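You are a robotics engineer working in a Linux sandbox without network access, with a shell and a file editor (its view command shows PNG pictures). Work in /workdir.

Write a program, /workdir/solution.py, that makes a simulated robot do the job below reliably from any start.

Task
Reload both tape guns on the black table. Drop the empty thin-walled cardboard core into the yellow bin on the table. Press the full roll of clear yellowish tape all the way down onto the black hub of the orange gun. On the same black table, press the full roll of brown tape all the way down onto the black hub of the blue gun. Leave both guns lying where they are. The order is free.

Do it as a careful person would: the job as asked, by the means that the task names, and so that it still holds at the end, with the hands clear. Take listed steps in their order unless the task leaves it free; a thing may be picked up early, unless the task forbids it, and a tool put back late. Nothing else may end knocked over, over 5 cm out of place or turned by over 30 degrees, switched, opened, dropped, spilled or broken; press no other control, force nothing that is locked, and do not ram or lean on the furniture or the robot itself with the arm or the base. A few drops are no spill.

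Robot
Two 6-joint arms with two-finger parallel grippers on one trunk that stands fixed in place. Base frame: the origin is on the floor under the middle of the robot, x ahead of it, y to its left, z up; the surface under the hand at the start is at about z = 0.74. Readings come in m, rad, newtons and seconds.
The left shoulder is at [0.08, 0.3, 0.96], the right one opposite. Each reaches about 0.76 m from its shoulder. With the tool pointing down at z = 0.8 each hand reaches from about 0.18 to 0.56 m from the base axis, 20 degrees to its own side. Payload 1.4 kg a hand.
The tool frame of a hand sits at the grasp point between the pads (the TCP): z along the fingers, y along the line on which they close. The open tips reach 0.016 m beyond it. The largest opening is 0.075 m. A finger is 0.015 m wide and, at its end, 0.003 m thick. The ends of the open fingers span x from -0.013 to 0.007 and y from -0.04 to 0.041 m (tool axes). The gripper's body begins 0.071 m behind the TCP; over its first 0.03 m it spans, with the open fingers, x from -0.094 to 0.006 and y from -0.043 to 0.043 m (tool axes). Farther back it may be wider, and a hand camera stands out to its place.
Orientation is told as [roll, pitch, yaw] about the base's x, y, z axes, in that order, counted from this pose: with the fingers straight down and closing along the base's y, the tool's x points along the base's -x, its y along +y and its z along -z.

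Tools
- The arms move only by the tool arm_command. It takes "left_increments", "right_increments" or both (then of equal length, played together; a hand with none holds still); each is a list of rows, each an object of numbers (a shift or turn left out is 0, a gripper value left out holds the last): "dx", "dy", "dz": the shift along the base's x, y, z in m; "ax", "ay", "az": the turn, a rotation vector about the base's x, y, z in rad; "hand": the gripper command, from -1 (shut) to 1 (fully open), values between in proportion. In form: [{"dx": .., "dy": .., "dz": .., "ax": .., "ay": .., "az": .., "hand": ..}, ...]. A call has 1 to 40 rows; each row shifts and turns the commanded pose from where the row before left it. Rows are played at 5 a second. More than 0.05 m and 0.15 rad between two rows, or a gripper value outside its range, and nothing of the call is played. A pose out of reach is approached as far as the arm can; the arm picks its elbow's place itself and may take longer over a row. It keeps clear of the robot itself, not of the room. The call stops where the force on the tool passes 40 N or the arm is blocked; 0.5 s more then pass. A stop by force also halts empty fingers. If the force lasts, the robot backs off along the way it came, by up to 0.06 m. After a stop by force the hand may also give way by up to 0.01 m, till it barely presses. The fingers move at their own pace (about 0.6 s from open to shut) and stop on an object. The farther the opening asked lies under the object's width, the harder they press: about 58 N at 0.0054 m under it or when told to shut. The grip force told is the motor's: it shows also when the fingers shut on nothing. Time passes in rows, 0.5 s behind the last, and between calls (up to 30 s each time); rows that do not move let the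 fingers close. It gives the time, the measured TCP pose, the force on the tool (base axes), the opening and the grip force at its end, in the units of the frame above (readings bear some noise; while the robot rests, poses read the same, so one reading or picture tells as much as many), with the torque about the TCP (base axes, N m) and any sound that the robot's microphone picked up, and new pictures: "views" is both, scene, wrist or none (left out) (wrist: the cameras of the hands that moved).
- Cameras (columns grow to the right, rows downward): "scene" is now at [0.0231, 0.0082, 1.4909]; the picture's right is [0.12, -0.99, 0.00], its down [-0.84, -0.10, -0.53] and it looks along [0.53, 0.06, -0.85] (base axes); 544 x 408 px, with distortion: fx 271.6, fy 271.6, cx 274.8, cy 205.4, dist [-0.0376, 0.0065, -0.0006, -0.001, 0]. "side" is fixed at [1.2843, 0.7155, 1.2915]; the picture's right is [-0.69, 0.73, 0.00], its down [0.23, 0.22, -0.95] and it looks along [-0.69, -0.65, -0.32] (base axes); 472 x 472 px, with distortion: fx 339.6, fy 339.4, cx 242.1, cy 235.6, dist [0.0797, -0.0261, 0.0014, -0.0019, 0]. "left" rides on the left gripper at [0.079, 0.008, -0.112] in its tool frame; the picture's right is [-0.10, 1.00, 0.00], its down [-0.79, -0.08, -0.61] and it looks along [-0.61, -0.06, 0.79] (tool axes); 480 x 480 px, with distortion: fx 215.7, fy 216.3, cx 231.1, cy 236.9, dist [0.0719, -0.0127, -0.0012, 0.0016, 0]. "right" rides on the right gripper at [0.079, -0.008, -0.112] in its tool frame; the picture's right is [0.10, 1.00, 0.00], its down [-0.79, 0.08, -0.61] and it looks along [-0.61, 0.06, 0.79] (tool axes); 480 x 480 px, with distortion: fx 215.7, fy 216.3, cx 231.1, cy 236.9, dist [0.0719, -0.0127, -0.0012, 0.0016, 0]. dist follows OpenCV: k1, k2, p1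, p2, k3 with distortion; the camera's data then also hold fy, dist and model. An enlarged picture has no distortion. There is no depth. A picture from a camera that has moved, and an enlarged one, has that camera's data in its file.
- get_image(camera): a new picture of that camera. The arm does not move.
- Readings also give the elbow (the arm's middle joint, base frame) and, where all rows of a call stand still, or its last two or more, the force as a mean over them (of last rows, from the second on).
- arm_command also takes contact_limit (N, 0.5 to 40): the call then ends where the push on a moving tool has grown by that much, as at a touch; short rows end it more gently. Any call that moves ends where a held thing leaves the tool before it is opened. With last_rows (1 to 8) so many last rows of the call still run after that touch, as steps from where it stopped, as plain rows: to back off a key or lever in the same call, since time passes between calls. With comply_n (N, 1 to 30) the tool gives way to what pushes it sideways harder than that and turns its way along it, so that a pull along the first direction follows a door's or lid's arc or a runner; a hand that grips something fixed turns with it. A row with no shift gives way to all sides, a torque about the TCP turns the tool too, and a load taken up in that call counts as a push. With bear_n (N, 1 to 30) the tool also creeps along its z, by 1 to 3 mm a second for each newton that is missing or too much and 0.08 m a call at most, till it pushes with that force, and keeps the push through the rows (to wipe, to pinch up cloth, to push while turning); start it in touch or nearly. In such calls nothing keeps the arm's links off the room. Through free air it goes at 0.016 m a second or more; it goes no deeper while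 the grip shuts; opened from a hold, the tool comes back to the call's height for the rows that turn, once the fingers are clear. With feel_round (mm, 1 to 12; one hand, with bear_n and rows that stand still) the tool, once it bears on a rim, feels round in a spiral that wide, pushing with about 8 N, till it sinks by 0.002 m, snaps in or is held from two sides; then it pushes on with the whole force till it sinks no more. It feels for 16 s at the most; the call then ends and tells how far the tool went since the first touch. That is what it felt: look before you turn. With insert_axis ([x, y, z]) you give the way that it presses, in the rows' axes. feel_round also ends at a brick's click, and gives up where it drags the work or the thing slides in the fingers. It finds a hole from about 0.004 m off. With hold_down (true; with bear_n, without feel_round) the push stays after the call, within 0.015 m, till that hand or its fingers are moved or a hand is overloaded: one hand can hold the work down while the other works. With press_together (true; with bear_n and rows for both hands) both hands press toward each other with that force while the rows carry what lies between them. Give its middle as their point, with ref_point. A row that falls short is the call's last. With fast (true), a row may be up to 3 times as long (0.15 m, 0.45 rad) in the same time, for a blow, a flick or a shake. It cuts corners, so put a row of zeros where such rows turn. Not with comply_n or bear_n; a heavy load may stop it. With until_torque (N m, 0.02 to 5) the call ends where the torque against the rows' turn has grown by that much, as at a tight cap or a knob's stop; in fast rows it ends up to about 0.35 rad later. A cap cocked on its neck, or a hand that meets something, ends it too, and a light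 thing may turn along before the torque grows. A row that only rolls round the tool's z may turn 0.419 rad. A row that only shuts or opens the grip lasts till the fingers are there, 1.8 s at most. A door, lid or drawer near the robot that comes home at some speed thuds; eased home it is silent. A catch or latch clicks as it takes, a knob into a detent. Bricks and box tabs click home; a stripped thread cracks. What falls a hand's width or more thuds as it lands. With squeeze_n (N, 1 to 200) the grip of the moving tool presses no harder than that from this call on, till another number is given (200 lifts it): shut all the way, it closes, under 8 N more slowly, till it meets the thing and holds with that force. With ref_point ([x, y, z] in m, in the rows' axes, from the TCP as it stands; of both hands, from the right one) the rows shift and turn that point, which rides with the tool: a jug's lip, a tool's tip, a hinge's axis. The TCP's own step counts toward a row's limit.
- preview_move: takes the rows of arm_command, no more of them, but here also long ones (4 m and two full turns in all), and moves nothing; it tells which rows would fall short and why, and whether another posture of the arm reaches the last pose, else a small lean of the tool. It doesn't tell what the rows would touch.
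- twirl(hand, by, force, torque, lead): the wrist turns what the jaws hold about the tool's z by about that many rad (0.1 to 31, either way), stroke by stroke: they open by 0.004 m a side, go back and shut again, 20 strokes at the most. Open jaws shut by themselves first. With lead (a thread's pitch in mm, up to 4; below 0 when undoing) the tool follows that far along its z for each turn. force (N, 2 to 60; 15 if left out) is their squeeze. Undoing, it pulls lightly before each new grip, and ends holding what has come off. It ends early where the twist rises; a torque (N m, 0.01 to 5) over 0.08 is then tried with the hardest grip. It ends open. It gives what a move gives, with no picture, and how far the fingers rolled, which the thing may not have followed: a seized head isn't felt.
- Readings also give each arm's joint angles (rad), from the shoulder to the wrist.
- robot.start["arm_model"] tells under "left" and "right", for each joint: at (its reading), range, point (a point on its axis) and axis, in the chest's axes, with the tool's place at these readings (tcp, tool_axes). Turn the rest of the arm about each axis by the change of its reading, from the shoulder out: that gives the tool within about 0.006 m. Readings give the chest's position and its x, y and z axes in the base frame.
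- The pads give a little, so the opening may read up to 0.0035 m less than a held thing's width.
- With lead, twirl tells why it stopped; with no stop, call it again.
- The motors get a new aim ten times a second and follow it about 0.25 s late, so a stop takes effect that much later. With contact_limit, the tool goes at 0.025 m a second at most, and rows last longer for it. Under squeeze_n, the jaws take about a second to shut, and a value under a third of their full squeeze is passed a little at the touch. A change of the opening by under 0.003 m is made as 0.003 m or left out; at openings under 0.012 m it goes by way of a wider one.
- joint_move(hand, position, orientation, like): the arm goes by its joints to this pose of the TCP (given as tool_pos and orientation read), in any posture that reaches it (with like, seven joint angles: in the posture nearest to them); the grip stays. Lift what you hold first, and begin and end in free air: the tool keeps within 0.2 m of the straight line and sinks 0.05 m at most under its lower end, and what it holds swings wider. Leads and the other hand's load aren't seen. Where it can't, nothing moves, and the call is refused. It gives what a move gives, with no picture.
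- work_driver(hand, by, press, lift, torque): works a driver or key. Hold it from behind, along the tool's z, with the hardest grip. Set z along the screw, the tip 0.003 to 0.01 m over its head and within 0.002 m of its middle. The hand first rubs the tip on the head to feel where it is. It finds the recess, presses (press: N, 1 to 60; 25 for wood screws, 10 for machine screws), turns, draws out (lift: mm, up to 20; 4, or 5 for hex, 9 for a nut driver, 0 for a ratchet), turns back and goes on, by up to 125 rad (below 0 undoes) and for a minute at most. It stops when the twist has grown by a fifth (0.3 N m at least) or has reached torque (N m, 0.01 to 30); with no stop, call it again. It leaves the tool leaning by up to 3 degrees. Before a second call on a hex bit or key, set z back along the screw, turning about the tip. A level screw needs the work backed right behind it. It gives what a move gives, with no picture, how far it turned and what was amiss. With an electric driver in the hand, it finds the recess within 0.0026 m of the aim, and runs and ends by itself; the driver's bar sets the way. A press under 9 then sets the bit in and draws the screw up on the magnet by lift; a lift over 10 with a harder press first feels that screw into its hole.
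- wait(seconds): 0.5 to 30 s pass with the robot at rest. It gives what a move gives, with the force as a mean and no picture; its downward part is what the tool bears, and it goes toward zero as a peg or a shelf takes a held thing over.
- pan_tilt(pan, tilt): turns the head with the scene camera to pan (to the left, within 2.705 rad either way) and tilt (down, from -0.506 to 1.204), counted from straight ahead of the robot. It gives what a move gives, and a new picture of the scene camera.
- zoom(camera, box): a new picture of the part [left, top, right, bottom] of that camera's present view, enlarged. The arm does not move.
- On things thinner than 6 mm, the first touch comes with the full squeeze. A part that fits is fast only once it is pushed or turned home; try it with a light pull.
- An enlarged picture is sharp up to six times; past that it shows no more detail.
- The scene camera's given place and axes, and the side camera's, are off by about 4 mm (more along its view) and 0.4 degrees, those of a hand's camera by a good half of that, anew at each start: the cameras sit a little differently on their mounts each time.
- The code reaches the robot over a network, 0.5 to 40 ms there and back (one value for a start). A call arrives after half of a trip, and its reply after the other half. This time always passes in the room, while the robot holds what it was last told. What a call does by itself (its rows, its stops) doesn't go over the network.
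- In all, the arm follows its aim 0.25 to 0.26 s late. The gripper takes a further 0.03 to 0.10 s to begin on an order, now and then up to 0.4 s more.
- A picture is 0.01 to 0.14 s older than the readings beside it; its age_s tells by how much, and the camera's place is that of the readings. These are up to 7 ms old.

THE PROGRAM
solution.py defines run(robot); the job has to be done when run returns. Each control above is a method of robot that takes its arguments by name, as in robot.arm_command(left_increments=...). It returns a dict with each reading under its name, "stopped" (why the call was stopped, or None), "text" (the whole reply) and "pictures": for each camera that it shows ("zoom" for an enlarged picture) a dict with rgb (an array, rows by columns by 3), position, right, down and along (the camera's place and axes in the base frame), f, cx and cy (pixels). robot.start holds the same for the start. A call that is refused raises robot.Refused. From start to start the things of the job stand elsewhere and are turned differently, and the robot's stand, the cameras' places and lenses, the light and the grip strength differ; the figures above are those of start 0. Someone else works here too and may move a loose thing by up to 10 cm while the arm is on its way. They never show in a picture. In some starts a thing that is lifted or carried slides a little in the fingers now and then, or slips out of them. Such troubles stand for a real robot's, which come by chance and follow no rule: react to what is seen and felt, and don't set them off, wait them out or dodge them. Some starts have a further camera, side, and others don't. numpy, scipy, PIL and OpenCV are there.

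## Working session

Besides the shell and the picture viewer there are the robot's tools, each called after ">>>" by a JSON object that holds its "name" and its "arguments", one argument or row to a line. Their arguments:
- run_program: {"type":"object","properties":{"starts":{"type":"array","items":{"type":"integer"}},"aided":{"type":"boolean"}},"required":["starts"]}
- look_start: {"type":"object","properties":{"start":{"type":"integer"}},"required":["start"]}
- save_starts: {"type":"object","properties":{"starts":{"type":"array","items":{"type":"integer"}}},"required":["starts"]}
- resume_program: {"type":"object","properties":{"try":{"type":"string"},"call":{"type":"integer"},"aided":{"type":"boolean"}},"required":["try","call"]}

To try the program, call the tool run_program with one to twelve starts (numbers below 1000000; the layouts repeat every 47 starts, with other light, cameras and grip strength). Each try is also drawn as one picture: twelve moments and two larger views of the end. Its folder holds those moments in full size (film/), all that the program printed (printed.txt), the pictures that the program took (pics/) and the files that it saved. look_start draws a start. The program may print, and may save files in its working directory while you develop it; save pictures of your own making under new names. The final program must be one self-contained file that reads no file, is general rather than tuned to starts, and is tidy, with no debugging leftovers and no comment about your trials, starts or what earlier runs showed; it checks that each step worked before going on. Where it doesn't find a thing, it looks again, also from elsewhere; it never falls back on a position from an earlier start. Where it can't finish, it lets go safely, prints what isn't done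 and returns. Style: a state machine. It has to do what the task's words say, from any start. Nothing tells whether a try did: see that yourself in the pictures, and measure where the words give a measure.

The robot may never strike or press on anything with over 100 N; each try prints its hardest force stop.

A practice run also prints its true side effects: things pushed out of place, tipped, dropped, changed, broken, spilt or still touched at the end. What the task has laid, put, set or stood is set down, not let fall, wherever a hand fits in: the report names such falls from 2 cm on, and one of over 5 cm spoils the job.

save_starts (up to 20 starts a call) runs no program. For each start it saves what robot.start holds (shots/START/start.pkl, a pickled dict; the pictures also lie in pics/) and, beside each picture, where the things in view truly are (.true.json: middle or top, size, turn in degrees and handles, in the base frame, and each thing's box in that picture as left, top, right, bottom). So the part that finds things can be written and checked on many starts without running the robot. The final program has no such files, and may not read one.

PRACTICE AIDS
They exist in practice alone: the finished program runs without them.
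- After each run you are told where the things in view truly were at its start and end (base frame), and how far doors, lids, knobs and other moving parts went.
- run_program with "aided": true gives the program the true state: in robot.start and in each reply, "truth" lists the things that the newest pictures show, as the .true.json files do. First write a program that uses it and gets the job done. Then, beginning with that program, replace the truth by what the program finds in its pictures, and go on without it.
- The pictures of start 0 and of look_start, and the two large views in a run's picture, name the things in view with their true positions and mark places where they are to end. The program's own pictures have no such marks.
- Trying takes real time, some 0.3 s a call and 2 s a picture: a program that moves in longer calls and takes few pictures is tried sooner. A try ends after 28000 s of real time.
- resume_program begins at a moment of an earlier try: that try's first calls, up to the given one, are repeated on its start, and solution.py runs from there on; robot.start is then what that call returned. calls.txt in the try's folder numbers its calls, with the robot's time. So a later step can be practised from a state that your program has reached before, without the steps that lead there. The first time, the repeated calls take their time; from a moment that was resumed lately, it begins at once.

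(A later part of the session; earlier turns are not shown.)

>>> {"name": "run_program", "arguments": {
  "starts": [671930,639168,614938,629213,697054,674398,655440,652636,659181,581218,694399,681221]
}}

```text
start 671930: the program ran to its end; ended at 213 s after 169 calls; force stops 0; side effects: none; picture: runs/042_start671930/film.png
truly, at the start (base frame, m): empty tape core middle [0.295, -0.296, 0.776], turned -129.0 degrees; parts bin middle [0.751, -0.482, 0.802], turned 165.0 degrees; clear tape roll middle [0.498, -0.492, 0.776], turned 5.0 degrees; orange tape gun hub top [0.497, -0.128, 0.746], turned -90.0 degrees; brown tape stock roll middle [0.355, 0.187, 0.776], turned 177.0 degrees; blue tape gun hub top [0.56, 0.12, 0.747], turned -90.0 degrees; orange gun wiper middle [0.496, -0.246, 0.782], turned to 0.0 degrees (shut -20.0, open 50.0); sixth clear tape length middle [0.466, -0.444, 0.776], turned to 0.0 degrees (shut 0.0, open 140.0); fifth clear tape length middle [0.486, -0.436, 0.776], turned to -0.0 degrees (shut 0.0, open 140.0); seventh clear tape length middle [0.451, -0.459, 0.776], turned to 0.0 degrees (shut 0.0, open 140.0); fourth clear tape length middle [0.507, -0.435, 0.776], turned to 0.0 degrees (shut 0.0, open 140.0); orange gun roller middle [0.561, -0.226, 0.782], turned to -0.0 degrees (shut 0.0, open 360.0); orange gun brake knob middle [0.497, -0.128, 0.823], turned to 0.0 degrees (shut 0.0, open 180.0); eighth clear tape length middle [0.442, -0.479, 0.776], turned to 0.0 degrees (shut 0.0, open 140.0); orange gun hub middle [0.497, -0.129, 0.777], turned to -0.0 degrees (shut 0.0, open 360.0); clear tape end middle [0.441, -0.5, 0.776], turned to 0.0 degrees (shut 0.0, open 140.0)
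truly, at the end (base frame, m): empty tape core middle [0.779, -0.459, 0.78], turned -172.0 degrees; parts bin middle [0.751, -0.482, 0.802], turned 165.0 degrees; clear tape roll middle [0.497, -0.128, 0.782], turned 18.0 degrees; orange tape gun hub top [0.496, -0.129, 0.746], turned -90.0 degrees; brown tape stock roll middle [0.56, 0.12, 0.782], turned 177.0 degrees
truly, parts that move: orange gun wiper turns from -20 (shut) to 50 (open) degrees: 0 at the start, 0 to 0 on the way, 0 at the end; sixth clear tape length turns from 0 (shut) to 140 (open) degrees: 0 at the start, 0 to 0 on the way, 0 at the end; fifth clear tape length turns from 0 (shut) to 140 (open) degrees: -0 at the start, -0 to -0 on the way, 0 at the end; seventh clear tape length turns from 0 (shut) to 140 (open) degrees: 0 at the start, 0 to 0 on the way, 0 at the end; fourth clear tape length turns from 0 (shut) to 140 (open) degrees: 0 at the start, 0 to 0 on the way, 0 at the end; orange gun roller turns from 0 (shut) to 360 (open) degrees: -0 at the start, -0 to -0 on the way, -0 at the end; orange gun brake knob turns from 0 (shut) to 180 (open) degrees: 0 at the start, 0 to 0 on the way, 0 at the end; eighth clear tape length turns from 0 (shut) to 140 (open) degrees: 0 at the start, 0 to 0 on the way, 0 at the end

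start 639168: the program ran to its end; ended at 215 s after 173 calls; force stops 0; side effects: none; picture: runs/042_start639168/film.png
truly, at the start (base frame, m): empty tape core middle [0.249, -0.138, 0.776], turned 53.0 degrees; parts bin middle [0.809, -0.284, 0.802], turned -104.0 degrees; clear tape roll middle [0.537, -0.245, 0.776], turned -81.0 degrees; orange tape gun hub top [0.497, -0.028, 0.746], turned -90.0 degrees; brown tape stock roll middle [0.391, 0.339, 0.776], turned -167.0 degrees; blue tape gun hub top [0.56, 0.22, 0.747], turned -90.0 degrees; blue gun brake knob middle [0.56, 0.22, 0.823], turned to 0.0 degrees (shut 0.0, open 180.0); orange gun wiper middle [0.496, -0.146, 0.782], turned to 0.0 degrees (shut -20.0, open 50.0); blue gun hub middle [0.56, 0.22, 0.777], turned to -0.1 degrees (shut 0.0, open 360.0); blue gun hub spring middle [0.578, 0.251, 0.778], slid to -0.0 (shut 0.0, open 0.004); orange gun roller middle [0.561, -0.126, 0.782], turned to -0.0 degrees (shut 0.0, open 360.0); blue gun wiper middle [0.559, 0.102, 0.782], turned to -0.0 degrees (shut -20.0, open 50.0); orange gun tape guide middle [0.588, -0.108, 0.786], turned to -0.2 degrees (shut 0.0, open 38.0); orange gun brake knob middle [0.497, -0.028, 0.823], turned to 0.0 degrees (shut 0.0, open 180.0); blue gun roller middle [0.624, 0.122, 0.782], turned to 1.9 degrees (shut 0.0, open 360.0); orange gun hub middle [0.497, -0.029, 0.777], turned to -0.0 degrees (shut 0.0, open 360.0)
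truly, at the end (base frame, m): empty tape core middle [0.809, -0.285, 0.78], turned -22.0 degrees; parts bin middle [0.809, -0.284, 0.802], turned -104.0 degrees; clear tape roll middle [0.493, -0.03, 0.782], turned -91.0 degrees; orange tape gun hub top [0.493, -0.031, 0.746], turned -88.0 degrees; brown tape stock roll middle [0.561, 0.22, 0.782], turned -178.0 degrees; blue tape gun hub top [0.56, 0.219, 0.746], turned -90.0 degrees
truly, parts that move: blue gun brake knob turns from 0 (shut) to 180 (open) degrees: 0 at the start, 0 to 0 on the way, 0 at the end; orange gun wiper turns from -20 (shut) to 50 (open) degrees: 0 at the start, 0 to 0 on the way, 0 at the end; blue gun hub turns from 0 (shut) to 360 (open) degrees: -0.1 at the start, -0.8 to 1.8 on the way, 1.8 at the end; blue gun hub spring slides from 0 (shut) to 4 (open) mm: -0 at the start, -0 to 2 on the way, 1.6 at the end; orange gun roller turns from 0 (shut) to 360 (open) degrees: -0 at the start, -0 to -0 on the way, -0 at the end; blue gun wiper turns from -20 (shut) to 50 (open) degrees: -0 at the start, -0 to -0 on the way, 0 at the end; orange gun tape guide turns from 0 (shut) to 38 (open) degrees: -0.2 at the start, -0.2 to -0.2 on the way, -0.2 at the end; orange gun brake knob turns from 0 (shut) to 180 (open) degrees: 0 at the start, 0 to 0 on the way, 0 at the end

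start 614938: the program ran to its end; ended at 257 s after 185 calls; force stops 0; side effects: none; picture: runs/042_start614938/film.png
truly, at the start (base frame, m): empty tape core middle [0.243, -0.171, 0.776], turned 135.0 degrees; parts bin middle [0.795, -0.307, 0.802], turned 58.0 degrees; clear tape roll middle [0.473, -0.281, 0.776], turned -63.0 degrees; orange tape gun hub top [0.447, 0.022, 0.746], turned -90.0 degrees; brown tape stock roll middle [0.51, 0.455, 0.776], turned -83.0 degrees; blue tape gun hub top [0.51, 0.27, 0.747], turned -90.0 degrees; blue gun brake knob middle [0.51, 0.27, 0.823], turned to 0.0 degrees (shut 0.0, open 180.0); first clear tape length middle [0.508, -0.327, 0.776], turned to -0.0 degrees (shut 0.0, open 140.0); blue gun hub middle [0.51, 0.27, 0.777], turned to -0.1 degrees (shut 0.0, open 360.0); second clear tape length middle [0.522, -0.311, 0.776], turned to -0.0 degrees (shut 0.0, open 140.0); blue gun hub spring middle [0.528, 0.301, 0.778], slid to -0.0 (shut 0.0, open 0.004); third clear tape length middle [0.53, -0.291, 0.776], turned to 0.0 degrees (shut 0.0, open 140.0); blue gun wiper middle [0.509, 0.152, 0.782], turned to -0.0 degrees (shut -20.0, open 50.0); orange gun wiper middle [0.446, -0.096, 0.782], turned to 0.0 degrees (shut -20.0, open 50.0); blue gun roller middle [0.574, 0.172, 0.782], turned to 1.9 degrees (shut 0.0, open 360.0); blue gun tape guide middle [0.601, 0.19, 0.786], turned to -0.2 degrees (shut 0.0, open 38.0)
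truly, at the end (base frame, m): empty tape core middle [0.799, -0.339, 0.78], turned 71.0 degrees; parts bin middle [0.795, -0.307, 0.802], turned 58.0 degrees; clear tape roll middle [0.446, 0.021, 0.782], turned -11.0 degrees; brown tape stock roll middle [0.51, 0.271, 0.782], turned -102.0 degrees; blue tape gun hub top [0.51, 0.27, 0.746], turned -90.0 degrees
truly, parts that move: blue gun brake knob turns from 0 (shut) to 180 (open) degrees: 0 at the start, 0 to 0 on the way, 0 at the end; first clear tape length turns from 0 (shut) to 140 (open) degrees: -0 at the start, -0 to -0 on the way, 0 at the end; blue gun hub turns from 0 (shut) to 360 (open) degrees: -0.1 at the start, -0.4 to 2.3 on the way, 2.3 at the end; second clear tape length turns from 0 (shut) to 140 (open) degrees: -0 at the start, -0 to -0 on the way, 0 at the end; blue gun hub spring slides from 0 (shut) to 4 (open) mm: -0 at the start, -0 to -0 on the way, -0 at the end; third clear tape length turns from 0 (shut) to 140 (open) degrees: 0 at the start, 0 to 0 on the way, 0 at the end; blue gun wiper turns from -20 (shut) to 50 (open) degrees: -0 at the start, -0 to -0 on the way, -0 at the end; orange gun wiper turns from -20 (shut) to 50 (open) degrees: 0 at the start, 0 to 0 on the way, -0 at the end
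Setback in APPROACH: the core tube isn't where it was.

start 629213: the program ran to its end; ended at 220 s after 171 calls; force stops 0; side effects: none; picture: runs/042_start629213/film.png
truly, at the start (base frame, m): empty tape core middle [0.297, -0.154, 0.776], turned -169.0 degrees; parts bin middle [0.76, -0.382, 0.802], turned -178.0 degrees; clear tape roll middle [0.509, -0.313, 0.776], turned -26.0 degrees; orange tape gun hub top [0.497, -0.028, 0.746], turned -90.0 degrees; brown tape stock roll middle [0.337, 0.413, 0.776], turned -5.0 degrees; blue tape gun hub top [0.56, 0.22, 0.747], turned -90.0 degrees; clear tape end middle [0.456, -0.291, 0.776], turned to 0.0 degrees (shut 0.0, open 140.0); eighth clear tape length middle [0.468, -0.273, 0.776], turned to 0.0 degrees (shut 0.0, open 140.0); fifth clear tape length middle [0.528, -0.259, 0.776], turned to -0.0 degrees (shut 0.0, open 140.0); blue gun brake knob middle [0.56, 0.22, 0.823], turned to 0.0 degrees (shut 0.0, open 180.0); orange gun wiper middle [0.496, -0.146, 0.782], turned to 0.0 degrees (shut -20.0, open 50.0); blue gun hub middle [0.56, 0.22, 0.777], turned to -0.1 degrees (shut 0.0, open 360.0); blue gun hub spring middle [0.578, 0.251, 0.778], slid to -0.0 (shut 0.0, open 0.004); orange gun roller middle [0.561, -0.126, 0.782], turned to -0.0 degrees (shut 0.0, open 360.0); orange gun tape guide middle [0.588, -0.108, 0.786], turned to -0.2 degrees (shut 0.0, open 38.0); orange gun brake knob middle [0.497, -0.028, 0.823], turned to 0.0 degrees (shut 0.0, open 180.0)
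truly, at the end (base frame, m): empty tape core middle [0.785, -0.329, 0.78], turned 138.0 degrees; parts bin middle [0.76, -0.382, 0.802], turned -178.0 degrees; clear tape roll middle [0.497, -0.027, 0.782], turned -34.0 degrees; brown tape stock roll middle [0.56, 0.219, 0.782], turned -57.0 degrees; blue tape gun hub top [0.56, 0.219, 0.746], turned -89.0 degrees
truly, parts that move: clear tape end turns from 0 (shut) to 140 (open) degrees: 0 at the start, 0 to 0 on the way, 0 at the end; eighth clear tape length turns from 0 (shut) to 140 (open) degrees: 0 at the start, 0 to 0 on the way, 0 at the end; fifth clear tape length turns from 0 (shut) to 140 (open) degrees: -0 at the start, -0 to -0 on the way, 0 at the end; blue gun brake knob turns from 0 (shut) to 180 (open) degrees: 0 at the start, 0 to 0 on the way, 0 at the end; orange gun wiper turns from -20 (shut) to 50 (open) degrees: 0 at the start, 0 to 0 on the way, 0 at the end; blue gun hub turns from 0 (shut) to 360 (open) degrees: -0.1 at the start, -1.3 to 0.9 on the way, 0.9 at the end; blue gun hub spring slides from 0 (shut) to 4 (open) mm: -0 at the start, -0 to 2.4 on the way, 1.9 at the end; orange gun roller turns from 0 (shut) to 360 (open) degrees: -0 at the start, -0 to -0 on the way, -0 at the end

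start 697054: the program ran to its end; ended at 219 s after 168 calls; force stops 0; side effects: none; picture: runs/042_start697054/film.png
truly, at the start (base frame, m): empty tape core middle [0.25, -0.23, 0.776], turned -154.0 degrees; parts bin middle [0.647, -0.442, 0.802], turned 104.0 degrees; clear tape roll middle [0.381, -0.407, 0.776], turned 136.0 degrees; orange tape gun hub top [0.497, -0.128, 0.746], turned -90.0 degrees; brown tape stock roll middle [0.503, 0.44, 0.776], turned -170.0 degrees; first clear tape length middle [0.333, -0.375, 0.776], turned to -0.0 degrees (shut 0.0, open 140.0); orange gun wiper middle [0.496, -0.246, 0.782], turned to 0.0 degrees (shut -20.0, open 50.0); second clear tape length middle [0.325, -0.395, 0.776], turned to -0.0 degrees (shut 0.0, open 140.0); clear tape end middle [0.424, -0.445, 0.776], turned to 0.0 degrees (shut 0.0, open 140.0); eighth clear tape length middle [0.407, -0.458, 0.776], turned to 0.0 degrees (shut 0.0, open 140.0); fifth clear tape length middle [0.346, -0.453, 0.776], turned to -0.0 degrees (shut 0.0, open 140.0); seventh clear tape length middle [0.387, -0.464, 0.776], turned to 0.0 degrees (shut 0.0, open 140.0); sixth clear tape length middle [0.365, -0.462, 0.776], turned to 0.0 degrees (shut 0.0, open 140.0); orange gun roller middle [0.561, -0.226, 0.782], turned to -0.0 degrees (shut 0.0, open 360.0); orange gun brake knob middle [0.497, -0.128, 0.823], turned to 0.0 degrees (shut 0.0, open 180.0); orange gun hub middle [0.497, -0.129, 0.777], turned to -0.0 degrees (shut 0.0, open 360.0)
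truly, at the end (base frame, m): empty tape core middle [0.617, -0.447, 0.78], turned 104.0 degrees; parts bin middle [0.647, -0.442, 0.802], turned 104.0 degrees; clear tape roll middle [0.498, -0.127, 0.782], turned 149.0 degrees; orange tape gun hub top [0.497, -0.128, 0.746], turned -90.0 degrees; brown tape stock roll middle [0.559, 0.121, 0.782], turned 164.0 degrees
truly, parts that move: first clear tape length turns from 0 (shut) to 140 (open) degrees: -0 at the start, -0.1 to -0 on the way, -0 at the end; orange gun wiper turns from -20 (shut) to 50 (open) degrees: 0 at the start, 0 to 0 on the way, 0 at the end; second clear tape length turns from 0 (shut) to 140 (open) degrees: -0 at the start, -0.1 to -0 on the way, -0 at the end; clear tape end turns from 0 (shut) to 140 (open) degrees: 0 at the start, 0 to 0 on the way, 0 at the end; eighth clear tape length turns from 0 (shut) to 140 (open) degrees: 0 at the start, 0 to 0 on the way, 0 at the end; fifth clear tape length turns from 0 (shut) to 140 (open) degrees: -0 at the start, -0 to -0 on the way, -0 at the end; seventh clear tape length turns from 0 (shut) to 140 (open) degrees: 0 at the start, 0 to 0 on the way, 0 at the end; sixth clear tape length turns from 0 (shut) to 140 (open) degrees: 0 at the start, 0 to 0 on the way, -0 at the end

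start 674398: the program ran to its end; ended at 236 s after 193 calls; force stops 0; side effects: none; picture: runs/042_start674398/film.png
truly, at the start (base frame, m): empty tape core middle [0.301, -0.068, 0.776], turned 95.0 degrees; parts bin middle [0.757, -0.369, 0.802], turned 18.0 degrees; clear tape roll middle [0.514, -0.348, 0.776], turned 155.0 degrees; orange tape gun hub top [0.497, -0.028, 0.746], turned -90.0 degrees; brown tape stock roll middle [0.453, 0.38, 0.776], turned -46.0 degrees; blue tape gun hub top [0.56, 0.22, 0.747], turned -90.0 degrees; first clear tape length middle [0.458, -0.333, 0.776], turned to -0.0 degrees (shut 0.0, open 140.0); second clear tape length middle [0.457, -0.355, 0.776], turned to -0.0 degrees (shut 0.0, open 140.0); blue gun brake knob middle [0.56, 0.22, 0.823], turned to 0.0 degrees (shut 0.0, open 180.0); blue gun hub middle [0.56, 0.22, 0.777], turned to -0.1 degrees (shut 0.0, open 360.0); orange gun wiper middle [0.496, -0.146, 0.782], turned to 0.0 degrees (shut -20.0, open 50.0); blue gun hub spring middle [0.578, 0.251, 0.778], slid to -0.0 (shut 0.0, open 0.004); orange gun roller middle [0.561, -0.126, 0.782], turned to -0.0 degrees (shut 0.0, open 360.0); orange gun tape guide middle [0.588, -0.108, 0.786], turned to -0.2 degrees (shut 0.0, open 38.0); orange gun brake knob middle [0.497, -0.028, 0.823], turned to 0.0 degrees (shut 0.0, open 180.0); blue gun roller middle [0.624, 0.122, 0.782], turned to 1.9 degrees (shut 0.0, open 360.0)
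truly, at the end (base frame, m): empty tape core middle [0.776, -0.342, 0.78], turned 35.0 degrees; parts bin middle [0.757, -0.369, 0.802], turned 18.0 degrees; clear tape roll middle [0.496, -0.028, 0.782], turned 146.0 degrees; orange tape gun hub top [0.496, -0.028, 0.746], turned -89.0 degrees; brown tape stock roll middle [0.559, 0.219, 0.782], turned -59.0 degrees; blue tape gun hub top [0.559, 0.219, 0.746], turned -89.0 degrees
truly, parts that move: first clear tape length turns from 0 (shut) to 140 (open) degrees: -0 at the start, -0.1 to -0 on the way, -0 at the end; second clear tape length turns from 0 (shut) to 140 (open) degrees: -0 at the start, -0.1 to -0 on the way, 0 at the end; blue gun brake knob turns from 0 (shut) to 180 (open) degrees: 0 at the start, 0 to 0 on the way, 0 at the end; blue gun hub turns from 0 (shut) to 360 (open) degrees: -0.1 at the start, -0.1 to 1.3 on the way, 0.7 at the end; orange gun wiper turns from -20 (shut) to 50 (open) degrees: 0 at the start, 0 to 0 on the way, 0 at the end; blue gun hub spring slides from 0 (shut) to 4 (open) mm: -0 at the start, -0 to 2.7 on the way, 1.6 at the end; orange gun roller turns from 0 (shut) to 360 (open) degrees: -0 at the start, -0 to -0 on the way, -0 at the end; orange gun tape guide turns from 0 (shut) to 38 (open) degrees: -0.2 at the start, -0.2 to -0.2 on the way, -0.2 at the end
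Setback in APPROACH: the core tube isn't where it was.

start 655440: the program ran to its end; ended at 211 s after 171 calls; force stops 0; side effects: none; picture: runs/042_start655440/film.png
truly, at the start (base frame, m): empty tape core middle [0.314, -0.302, 0.776], turned 143.0 degrees; parts bin middle [0.765, -0.439, 0.802], turned -2.0 degrees; clear tape roll middle [0.48, -0.444, 0.776], turned -10.0 degrees; orange tape gun hub top [0.497, -0.128, 0.746], turned -90.0 degrees; brown tape stock roll middle [0.437, 0.282, 0.776], turned 142.0 degrees; blue tape gun hub top [0.56, 0.12, 0.747], turned -90.0 degrees; orange gun wiper middle [0.496, -0.246, 0.782], turned to 0.0 degrees (shut -20.0, open 50.0); seventh clear tape length middle [0.443, -0.4, 0.776], turned to 0.0 degrees (shut 0.0, open 140.0); sixth clear tape length middle [0.462, -0.389, 0.776], turned to 0.0 degrees (shut 0.0, open 140.0); eighth clear tape length middle [0.43, -0.416, 0.776], turned to 0.0 degrees (shut 0.0, open 140.0); clear tape end middle [0.423, -0.437, 0.776], turned to 0.0 degrees (shut 0.0, open 140.0); orange gun roller middle [0.561, -0.226, 0.782], turned to -0.0 degrees (shut 0.0, open 360.0); orange gun brake knob middle [0.497, -0.128, 0.823], turned to 0.0 degrees (shut 0.0, open 180.0); orange gun hub middle [0.497, -0.129, 0.777], turned to -0.0 degrees (shut 0.0, open 360.0); orange gun tape guide middle [0.588, -0.208, 0.786], turned to -0.2 degrees (shut 0.0, open 38.0); blue gun brake knob middle [0.56, 0.12, 0.823], turned to 0.0 degrees (shut 0.0, open 180.0)
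truly, at the end (base frame, m): empty tape core middle [0.788, -0.46, 0.78], turned 118.0 degrees; parts bin middle [0.765, -0.439, 0.802], turned -2.0 degrees; clear tape roll middle [0.497, -0.128, 0.782], turned 9.0 degrees; orange tape gun hub top [0.497, -0.129, 0.746], turned -90.0 degrees; brown tape stock roll middle [0.557, 0.122, 0.782], turned 131.0 degrees; blue tape gun hub top [0.556, 0.121, 0.746], turned -90.0 degrees
truly, parts that move: orange gun wiper turns from -20 (shut) to 50 (open) degrees: 0 at the start, 0 to 0 on the way, 0 at the end; seventh clear tape length turns from 0 (shut) to 140 (open) degrees: 0 at the start, 0 to 0 on the way, 0 at the end; sixth clear tape length turns from 0 (shut) to 140 (open) degrees: 0 at the start, 0 to 0 on the way, 0 at the end; eighth clear tape length turns from 0 (shut) to 140 (open) degrees: 0 at the start, 0 to 0 on the way, 0 at the end; clear tape end turns from 0 (shut) to 140 (open) degrees: 0 at the start, 0 to 0 on the way, 0 at the end; orange gun roller turns from 0 (shut) to 360 (open) degrees: -0 at the start, -0 to -0 on the way, -0 at the end; orange gun brake knob turns from 0 (shut) to 180 (open) degrees: 0 at the start, 0 to 0 on the way, 0 at the end; orange gun hub turns from 0 (shut) to 360 (open) degrees: -0 at the start, -1.8 to 0.4 on the way, -1.4 at the end

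start 652636: the program ran to its end; ended at 239 s after 190 calls; force stops 0; side effects: none; picture: runs/042_start652636/film.png
truly, at the start (base frame, m): empty tape core middle [0.271, -0.105, 0.776], turned -107.0 degrees; parts bin middle [0.822, -0.262, 0.802], turned 5.0 degrees; clear tape roll middle [0.548, -0.199, 0.776], turned -53.0 degrees; orange tape gun hub top [0.447, 0.022, 0.746], turned -90.0 degrees; brown tape stock roll middle [0.326, 0.554, 0.776], turned -19.0 degrees; blue gun brake knob middle [0.51, 0.27, 0.823], turned to 0.0 degrees (shut 0.0, open 180.0); blue gun hub middle [0.51, 0.27, 0.777], turned to -0.1 degrees (shut 0.0, open 360.0); blue gun hub spring middle [0.528, 0.301, 0.778], slid to -0.0 (shut 0.0, open 0.004); blue gun wiper middle [0.509, 0.152, 0.782], turned to -0.0 degrees (shut -20.0, open 50.0); orange gun wiper middle [0.446, -0.096, 0.782], turned to 0.0 degrees (shut -20.0, open 50.0); blue gun roller middle [0.574, 0.172, 0.782], turned to 1.9 degrees (shut 0.0, open 360.0); second clear tape length middle [0.602, -0.219, 0.776], turned to -0.0 degrees (shut 0.0, open 140.0); blue gun tape guide middle [0.601, 0.19, 0.786], turned to -0.2 degrees (shut 0.0, open 38.0); blue tape gun middle [0.6, 0.232, 0.782], turned -90.0 degrees; fourth clear tape length middle [0.601, -0.177, 0.776], turned to 0.0 degrees (shut 0.0, open 140.0); fifth clear tape length middle [0.59, -0.159, 0.776], turned to -0.0 degrees (shut 0.0, open 140.0)
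truly, at the end (base frame, m): empty tape core middle [0.852, -0.298, 0.78], turned -160.0 degrees; parts bin middle [0.822, -0.262, 0.802], turned 5.0 degrees; clear tape roll middle [0.445, 0.019, 0.782], turned -67.0 degrees; brown tape stock roll middle [0.509, 0.269, 0.782], turned -27.0 degrees
truly, parts that move: blue gun brake knob turns from 0 (shut) to 180 (open) degrees: 0 at the start, 0 to 0 on the way, 0 at the end; blue gun hub turns from 0 (shut) to 360 (open) degrees: -0.1 at the start, -0.1 to 2.2 on the way, 1.9 at the end; blue gun hub spring slides from 0 (shut) to 4 (open) mm: -0 at the start, -0 to 1.9 on the way, 1.6 at the end; blue gun wiper turns from -20 (shut) to 50 (open) degrees: -0 at the start, -0 to -0 on the way, 0 at the end; orange gun wiper turns from -20 (shut) to 50 (open) degrees: 0 at the start, 0 to 0 on the way, 0 at the end; blue gun roller turns from 0 (shut) to 360 (open) degrees: 1.9 at the start, 1.9 to 1.9 on the way, 1.9 at the end; second clear tape length turns from 0 (shut) to 140 (open) degrees: -0 at the start, -0 to -0 on the way, -0 at the end; blue gun tape guide turns from 0 (shut) to 38 (open) degrees: -0.2 at the start, -0.2 to -0.2 on the way, -0.2 at the end
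Setback in GRASP: the left arm stopped: stopped in row 4 (left hand): the held thing left the tool; the commanded pose is now the measured one.

start 659181: the program ran to its end; ended at 235 s after 187 calls; force stops 0; side effects: none; picture: runs/042_start659181/film.png
truly, at the start (base frame, m): empty tape core middle [0.368, -0.288, 0.776], turned -113.0 degrees; parts bin middle [0.769, -0.384, 0.802], turned 102.0 degrees; clear tape roll middle [0.524, -0.491, 0.776], turned 168.0 degrees; orange tape gun hub top [0.497, -0.128, 0.746], turned -90.0 degrees; brown tape stock roll middle [0.338, 0.238, 0.776], turned -115.0 degrees; blue tape gun hub top [0.56, 0.12, 0.747], turned -90.0 degrees; orange gun wiper middle [0.496, -0.246, 0.782], turned to 0.0 degrees (shut -20.0, open 50.0); orange gun roller middle [0.561, -0.226, 0.782], turned to -0.0 degrees (shut 0.0, open 360.0); orange gun brake knob middle [0.497, -0.128, 0.823], turned to 0.0 degrees (shut 0.0, open 180.0); orange gun hub middle [0.497, -0.129, 0.777], turned to -0.0 degrees (shut 0.0, open 360.0); first clear tape length middle [0.467, -0.489, 0.776], turned to -0.0 degrees (shut 0.0, open 140.0); orange gun tape guide middle [0.588, -0.208, 0.786], turned to -0.2 degrees (shut 0.0, open 38.0); second clear tape length middle [0.47, -0.511, 0.776], turned to -0.0 degrees (shut 0.0, open 140.0); blue gun brake knob middle [0.56, 0.12, 0.823], turned to 0.0 degrees (shut 0.0, open 180.0); orange gun hub spring middle [0.515, -0.097, 0.778], slid to -0.0 (shut 0.0, open 0.004); blue gun hub middle [0.56, 0.12, 0.777], turned to -0.1 degrees (shut 0.0, open 360.0)
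truly, at the end (base frame, m): empty tape core middle [0.754, -0.412, 0.78], turned -117.0 degrees; parts bin middle [0.769, -0.384, 0.802], turned 102.0 degrees; clear tape roll middle [0.498, -0.127, 0.782], turned -173.0 degrees; orange tape gun hub top [0.498, -0.127, 0.746], turned -90.0 degrees; brown tape stock roll middle [0.56, 0.12, 0.782], turned -106.0 degrees; blue tape gun hub top [0.56, 0.119, 0.746], turned -90.0 degrees
truly, parts that move: orange gun wiper turns from -20 (shut) to 50 (open) degrees: 0 at the start, 0 to 0 on the way, 0 at the end; orange gun roller turns from 0 (shut) to 360 (open) degrees: -0 at the start, -0 to -0 on the way, -0 at the end; orange gun brake knob turns from 0 (shut) to 180 (open) degrees: 0 at the start, 0 to 0 on the way, 0 at the end; orange gun hub turns from 0 (shut) to 360 (open) degrees: -0 at the start, -3 to 0.2 on the way, -3 at the end; first clear tape length turns from 0 (shut) to 140 (open) degrees: -0 at the start, -0.1 to -0 on the way, -0 at the end; orange gun tape guide turns from 0 (shut) to 38 (open) degrees: -0.2 at the start, -0.2 to -0.2 on the way, -0.2 at the end; second clear tape length turns from 0 (shut) to 140 (open) degrees: -0 at the start, -0.1 to -0 on the way, 0 at the end; blue gun brake knob turns from 0 (shut) to 180 (open) degrees: 0 at the start, 0 to 0 on the way, 0 at the end
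Setback in GRASP: the left arm stopped: stopped in row 4 (left hand): the held thing left the tool; the commanded pose is now the measured one.

start 581218: the program ran to its end; ended at 319 s after 230 calls; force stops 0; side effects: none; picture: runs/042_start581218/film.png
truly, at the start (base frame, m): empty tape core middle [0.252, -0.164, 0.776], turned -144.0 degrees; parts bin middle [0.736, -0.426, 0.802], turned -71.0 degrees; clear tape roll middle [0.45, -0.379, 0.776], turned -90.0 degrees; orange tape gun hub top [0.447, -0.178, 0.746], turned -90.0 degrees; brown tape stock roll middle [0.449, 0.332, 0.776], turned -148.0 degrees; blue tape gun hub top [0.51, 0.07, 0.747], turned -90.0 degrees; orange gun wiper middle [0.446, -0.296, 0.782], turned to 0.0 degrees (shut -20.0, open 50.0); orange gun brake knob middle [0.447, -0.178, 0.823], turned to 0.0 degrees (shut 0.0, open 180.0); orange gun roller middle [0.511, -0.276, 0.782], turned to -0.0 degrees (shut 0.0, open 360.0); orange gun hub middle [0.447, -0.179, 0.777], turned to -0.0 degrees (shut 0.0, open 360.0); orange gun tape guide middle [0.538, -0.258, 0.786], turned to -0.2 degrees (shut 0.0, open 38.0); orange gun hub spring middle [0.465, -0.147, 0.778], slid to -0.0 (shut 0.0, open 0.004); orange tape gun middle [0.537, -0.216, 0.782], turned -90.0 degrees; blue gun hub spring middle [0.528, 0.101, 0.778], slid to -0.0 (shut 0.0, open 0.004); blue gun brake knob middle [0.51, 0.07, 0.823], turned to 0.0 degrees (shut 0.0, open 180.0); blue gun hub middle [0.51, 0.07, 0.777], turned to -0.1 degrees (shut 0.0, open 360.0)
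truly, at the end (base frame, m): empty tape core middle [0.682, -0.382, 0.78], turned 143.0 degrees; parts bin middle [0.72, -0.395, 0.802], turned -84.0 degrees; clear tape roll middle [0.447, -0.178, 0.782], turned -110.0 degrees; orange tape gun hub top [0.446, -0.179, 0.746], turned -90.0 degrees; brown tape stock roll middle [0.51, 0.068, 0.782], turned -176.0 degrees; blue tape gun hub top [0.509, 0.067, 0.746], turned -89.0 degrees; orange gun wiper middle [0.445, -0.297, 0.782], turned to 0.0 degrees (shut -20.0, open 50.0)
truly, parts that move: orange gun wiper turns from -20 (shut) to 50 (open) degrees: 0 at the start, 0 to 0 on the way, 0 at the end; orange gun brake knob turns from 0 (shut) to 180 (open) degrees: 0 at the start, 0 to 0 on the way, 0 at the end; orange gun roller turns from 0 (shut) to 360 (open) degrees: -0 at the start, -0 to -0 on the way, -0 at the end; orange gun hub turns from 0 (shut) to 360 (open) degrees: -0 at the start, -20.8 to 0.7 on the way, -20.8 at the end; orange gun tape guide turns from 0 (shut) to 38 (open) degrees: -0.2 at the start, -0.2 to -0.2 on the way, -0.2 at the end; orange gun hub spring slides from 0 (shut) to 4 (open) mm: -0 at the start, -0 to 2.6 on the way, 1.6 at the end; blue gun hub spring slides from 0 (shut) to 4 (open) mm: -0 at the start, -0 to 1.9 on the way, 1.6 at the end; blue gun brake knob turns from 0 (shut) to 180 (open) degrees: 0 at the start, 0 to 0 on the way, 0 at the end
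Setback in APPROACH: the core tube isn't where it was.
Setback in DROP: the core hangs on a finger.

start 694399: the program ran to its end; ended at 204 s after 171 calls; force stops 0; side effects: none; picture: runs/042_start694399/film.png
truly, at the start (base frame, m): empty tape core middle [0.28, -0.166, 0.776], turned -158.0 degrees; parts bin middle [0.756, -0.331, 0.802], turned 63.0 degrees; clear tape roll middle [0.423, -0.31, 0.776], turned 9.0 degrees; orange tape gun hub top [0.447, 0.022, 0.746], turned -90.0 degrees; brown tape stock roll middle [0.266, 0.411, 0.776], turned -9.0 degrees; blue tape gun hub top [0.51, 0.27, 0.747], turned -90.0 degrees; seventh clear tape length middle [0.374, -0.28, 0.776], turned to 0.0 degrees (shut 0.0, open 140.0); eighth clear tape length middle [0.366, -0.3, 0.776], turned to 0.0 degrees (shut 0.0, open 140.0); clear tape end middle [0.367, -0.322, 0.776], turned to 0.0 degrees (shut 0.0, open 140.0); blue gun brake knob middle [0.51, 0.27, 0.823], turned to 0.0 degrees (shut 0.0, open 180.0); blue gun hub middle [0.51, 0.27, 0.777], turned to -0.1 degrees (shut 0.0, open 360.0); blue gun hub spring middle [0.528, 0.301, 0.778], slid to -0.0 (shut 0.0, open 0.004); orange gun wiper middle [0.446, -0.096, 0.782], turned to 0.0 degrees (shut -20.0, open 50.0); blue gun roller middle [0.574, 0.172, 0.782], turned to 1.9 degrees (shut 0.0, open 360.0); blue gun tape guide middle [0.601, 0.19, 0.786], turned to -0.2 degrees (shut 0.0, open 38.0); blue tape gun middle [0.6, 0.232, 0.782], turned -90.0 degrees
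truly, at the end (base frame, m): empty tape core middle [0.768, -0.319, 0.78], turned 150.0 degrees; parts bin middle [0.756, -0.331, 0.802], turned 63.0 degrees; clear tape roll middle [0.448, 0.022, 0.782], turned 60.0 degrees; orange tape gun hub top [0.447, 0.021, 0.746], turned -90.0 degrees; brown tape stock roll middle [0.512, 0.271, 0.782], turned 13.0 degrees; blue tape gun hub top [0.512, 0.27, 0.746], turned -91.0 degrees
truly, parts that move: seventh clear tape length turns from 0 (shut) to 140 (open) degrees: 0 at the start, 0 to 0 on the way, 0 at the end; eighth clear tape length turns from 0 (shut) to 140 (open) degrees: 0 at the start, 0 to 0 on the way, 0 at the end; clear tape end turns from 0 (shut) to 140 (open) degrees: 0 at the start, 0 to 0 on the way, 0 at the end; blue gun brake knob turns from 0 (shut) to 180 (open) degrees: 0 at the start, 0 to 0 on the way, 0 at the end; blue gun hub turns from 0 (shut) to 360 (open) degrees: -0.1 at the start, -3.2 to -0.1 on the way, -1 at the end; blue gun hub spring slides from 0 (shut) to 4 (open) mm: -0 at the start, -0 to 1.8 on the way, 1.2 at the end; orange gun wiper turns from -20 (shut) to 50 (open) degrees: 0 at the start, 0 to 0 on the way, 0 at the end; blue gun roller turns from 0 (shut) to 360 (open) degrees: 1.9 at the start, 1.8 to 1.9 on the way, 1.8 at the end

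start 681221: the program ran to its end; ended at 237 s after 187 calls; force stops 0; side effects: none; picture: runs/042_start681221/film.png
truly, at the start (base frame, m): empty tape core middle [0.32, 0.013, 0.776], turned 47.0 degrees; parts bin middle [0.779, -0.337, 0.802], turned -86.0 degrees; clear tape roll middle [0.529, -0.219, 0.776], turned 118.0 degrees; orange tape gun hub top [0.447, 0.022, 0.746], turned -90.0 degrees; brown tape stock roll middle [0.284, 0.388, 0.776], turned 168.0 degrees; blue tape gun hub top [0.51, 0.27, 0.747], turned -90.0 degrees; blue gun brake knob middle [0.51, 0.27, 0.823], turned to 0.0 degrees (shut 0.0, open 180.0); fifth clear tape length middle [0.482, -0.252, 0.776], turned to -0.0 degrees (shut 0.0, open 140.0); fourth clear tape length middle [0.473, -0.232, 0.776], turned to 0.0 degrees (shut 0.0, open 140.0); sixth clear tape length middle [0.497, -0.267, 0.776], turned to 0.0 degrees (shut 0.0, open 140.0); blue gun hub middle [0.51, 0.27, 0.777], turned to -0.1 degrees (shut 0.0, open 360.0); seventh clear tape length middle [0.517, -0.275, 0.776], turned to 0.0 degrees (shut 0.0, open 140.0); blue gun hub spring middle [0.528, 0.301, 0.778], slid to -0.0 (shut 0.0, open 0.004); second clear tape length middle [0.479, -0.19, 0.776], turned to -0.0 degrees (shut 0.0, open 140.0); eighth clear tape length middle [0.538, -0.276, 0.776], turned to 0.0 degrees (shut 0.0, open 140.0); blue gun wiper middle [0.509, 0.152, 0.782], turned to -0.0 degrees (shut -20.0, open 50.0)
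truly, at the end (base frame, m): empty tape core middle [0.792, -0.347, 0.78], turned -3.0 degrees; parts bin middle [0.779, -0.337, 0.802], turned -85.0 degrees; clear tape roll middle [0.444, 0.019, 0.782], turned 105.0 degrees; orange tape gun hub top [0.444, 0.018, 0.746], turned -88.0 degrees; brown tape stock roll middle [0.51, 0.27, 0.782], turned -136.0 degrees; blue tape gun hub top [0.51, 0.269, 0.746], turned -90.0 degrees
truly, parts that move: blue gun brake knob turns from 0 (shut) to 180 (open) degrees: 0 at the start, 0 to 0 on the way, 0 at the end; fifth clear tape length turns from 0 (shut) to 140 (open) degrees: -0 at the start, -0.1 to -0 on the way, 0 at the end; fourth clear tape length turns from 0 (shut) to 140 (open) degrees: 0 at the start, -0.1 to 0 on the way, 0 at the end; sixth clear tape length turns from 0 (shut) to 140 (open) degrees: 0 at the start, -0.1 to 0 on the way, -0 at the end; blue gun hub turns from 0 (shut) to 360 (open) degrees: -0.1 at the start, -0.7 to -0.1 on the way, -0.6 at the end; seventh clear tape length turns from 0 (shut) to 140 (open) degrees: 0 at the start, 0 to 0 on the way, 0 at the end; blue gun hub spring slides from 0 (shut) to 4 (open) mm: -0 at the start, -0 to 1.3 on the way, 1.2 at the end; second clear tape length turns from 0 (shut) to 140 (open) degrees: -0 at the start, -0 to -0 on the way, -0 at the end
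Setback in APPROACH: the brown tube isn't where it was.
```

```bash
cd /workdir; cmp solution.py solution_v10.py.bak && echo same; wc -l solution.py; ls runs | tail -15; cat runs/042_start581218/printed.txt; cat runs/042_start581218/calls.txt | head -120
```

```text
same
1632 solution.py
041_start41
041_start45
041_start477123
042_start581218
042_start614938
042_start629213
042_start639168
042_start652636
042_start655440
042_start659181
042_start671930
042_start674398
042_start681221
042_start694399
042_start697054
Setback in APPROACH: the core tube isn't where it was.
Setback in DROP: the core hangs on a finger.
1 4.4 s arm_command
2 8.7 s arm_command
3 9.8 s pan_tilt
4 11.3 s zoom
5 11.5 s zoom
6 11.6 s zoom
7 11.7 s zoom
8 12.0 s zoom
9 14.5 s pan_tilt
10 15.0 s zoom
11 22.2 s arm_command
12 22.2 s get_image
13 26.9 s arm_command
14 27.8 s arm_command
15 28.8 s arm_command
16 30.1 s arm_command
17 36.8 s arm_command
18 36.9 s get_image
19 36.9 s zoom
20 38.3 s pan_tilt
21 39.6 s zoom
22 39.8 s zoom
23 39.9 s zoom
24 40.0 s zoom
25 40.1 s zoom
26 42.2 s pan_tilt
27 42.7 s zoom
28 49.5 s arm_command
29 49.5 s get_image
30 50.9 s arm_command
31 50.9 s get_image
32 52.5 s arm_command
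33 52.5 s get_image
34 54.4 s arm_command
35 55.3 s arm_command
36 56.4 s arm_command
37 57.6 s arm_command
38 57.6 s get_image
39 65.0 s arm_command
40 65.0 s get_image
41 65.1 s get_image
42 65.3 s zoom
43 69.6 s arm_command
44 71.0 s arm_command
45 72.5 s arm_command
46 74.2 s arm_command
47 75.2 s arm_command
48 76.3 s arm_command
49 77.4 s arm_command
50 86.1 s arm_command
51 87.0 s arm_command
52 88.2 s arm_command
53 89.3 s arm_command
54 90.4 s arm_command
55 91.4 s arm_command
56 92.9 s arm_command
57 93.8 s arm_command
58 95.0 s arm_command
59 96.3 s arm_command
60 103.1 s arm_command
61 103.1 s get_image
62 103.1 s zoom
63 104.5 s pan_tilt
64 106.8 s zoom
65 106.9 s zoom
66 107.1 s zoom
67 107.2 s zoom
68 107.3 s zoom
69 109.6 s pan_tilt
70 110.5 s zoom
71 117.6 s arm_command
72 117.7 s get_image
73 119.5 s arm_command
74 119.5 s get_image
75 121.0 s arm_command
76 121.0 s get_image
77 122.9 s arm_command
78 123.8 s arm_command
79 125.0 s arm_command
80 126.1 s arm_command
81 126.1 s get_image
82 133.1 s arm_command
83 133.2 s get_image
84 133.2 s get_image
85 133.4 s zoom
86 138.2 s arm_command
87 139.6 s arm_command
88 141.1 s arm_command
89 142.7 s arm_command
90 143.7 s arm_command
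91 144.6 s arm_command
92 145.9 s arm_command
93 150.9 s arm_command
94 150.9 s get_image
95 151.0 s zoom
96 152.4 s pan_tilt
97 154.5 s zoom
98 154.6 s zoom
99 154.8 s zoom
100 155.0 s zoom
101 156.8 s pan_tilt
102 156.8 s zoom
103 160.9 s arm_command
104 160.9 s get_image
105 162.4 s arm_command
106 163.4 s arm_command
107 163.5 s get_image
108 167.0 s arm_command
109 167.9 s arm_command
110 167.9 s get_image
111 174.3 s arm_command
112 175.3 s arm_command
113 176.4 s arm_command
114 178.0 s arm_command
115 178.0 s get_image
116 181.5 s arm_command
117 181.6 s get_image
118 181.6 s get_image
119 181.8 s zoom
120 183.5 s arm_command
```

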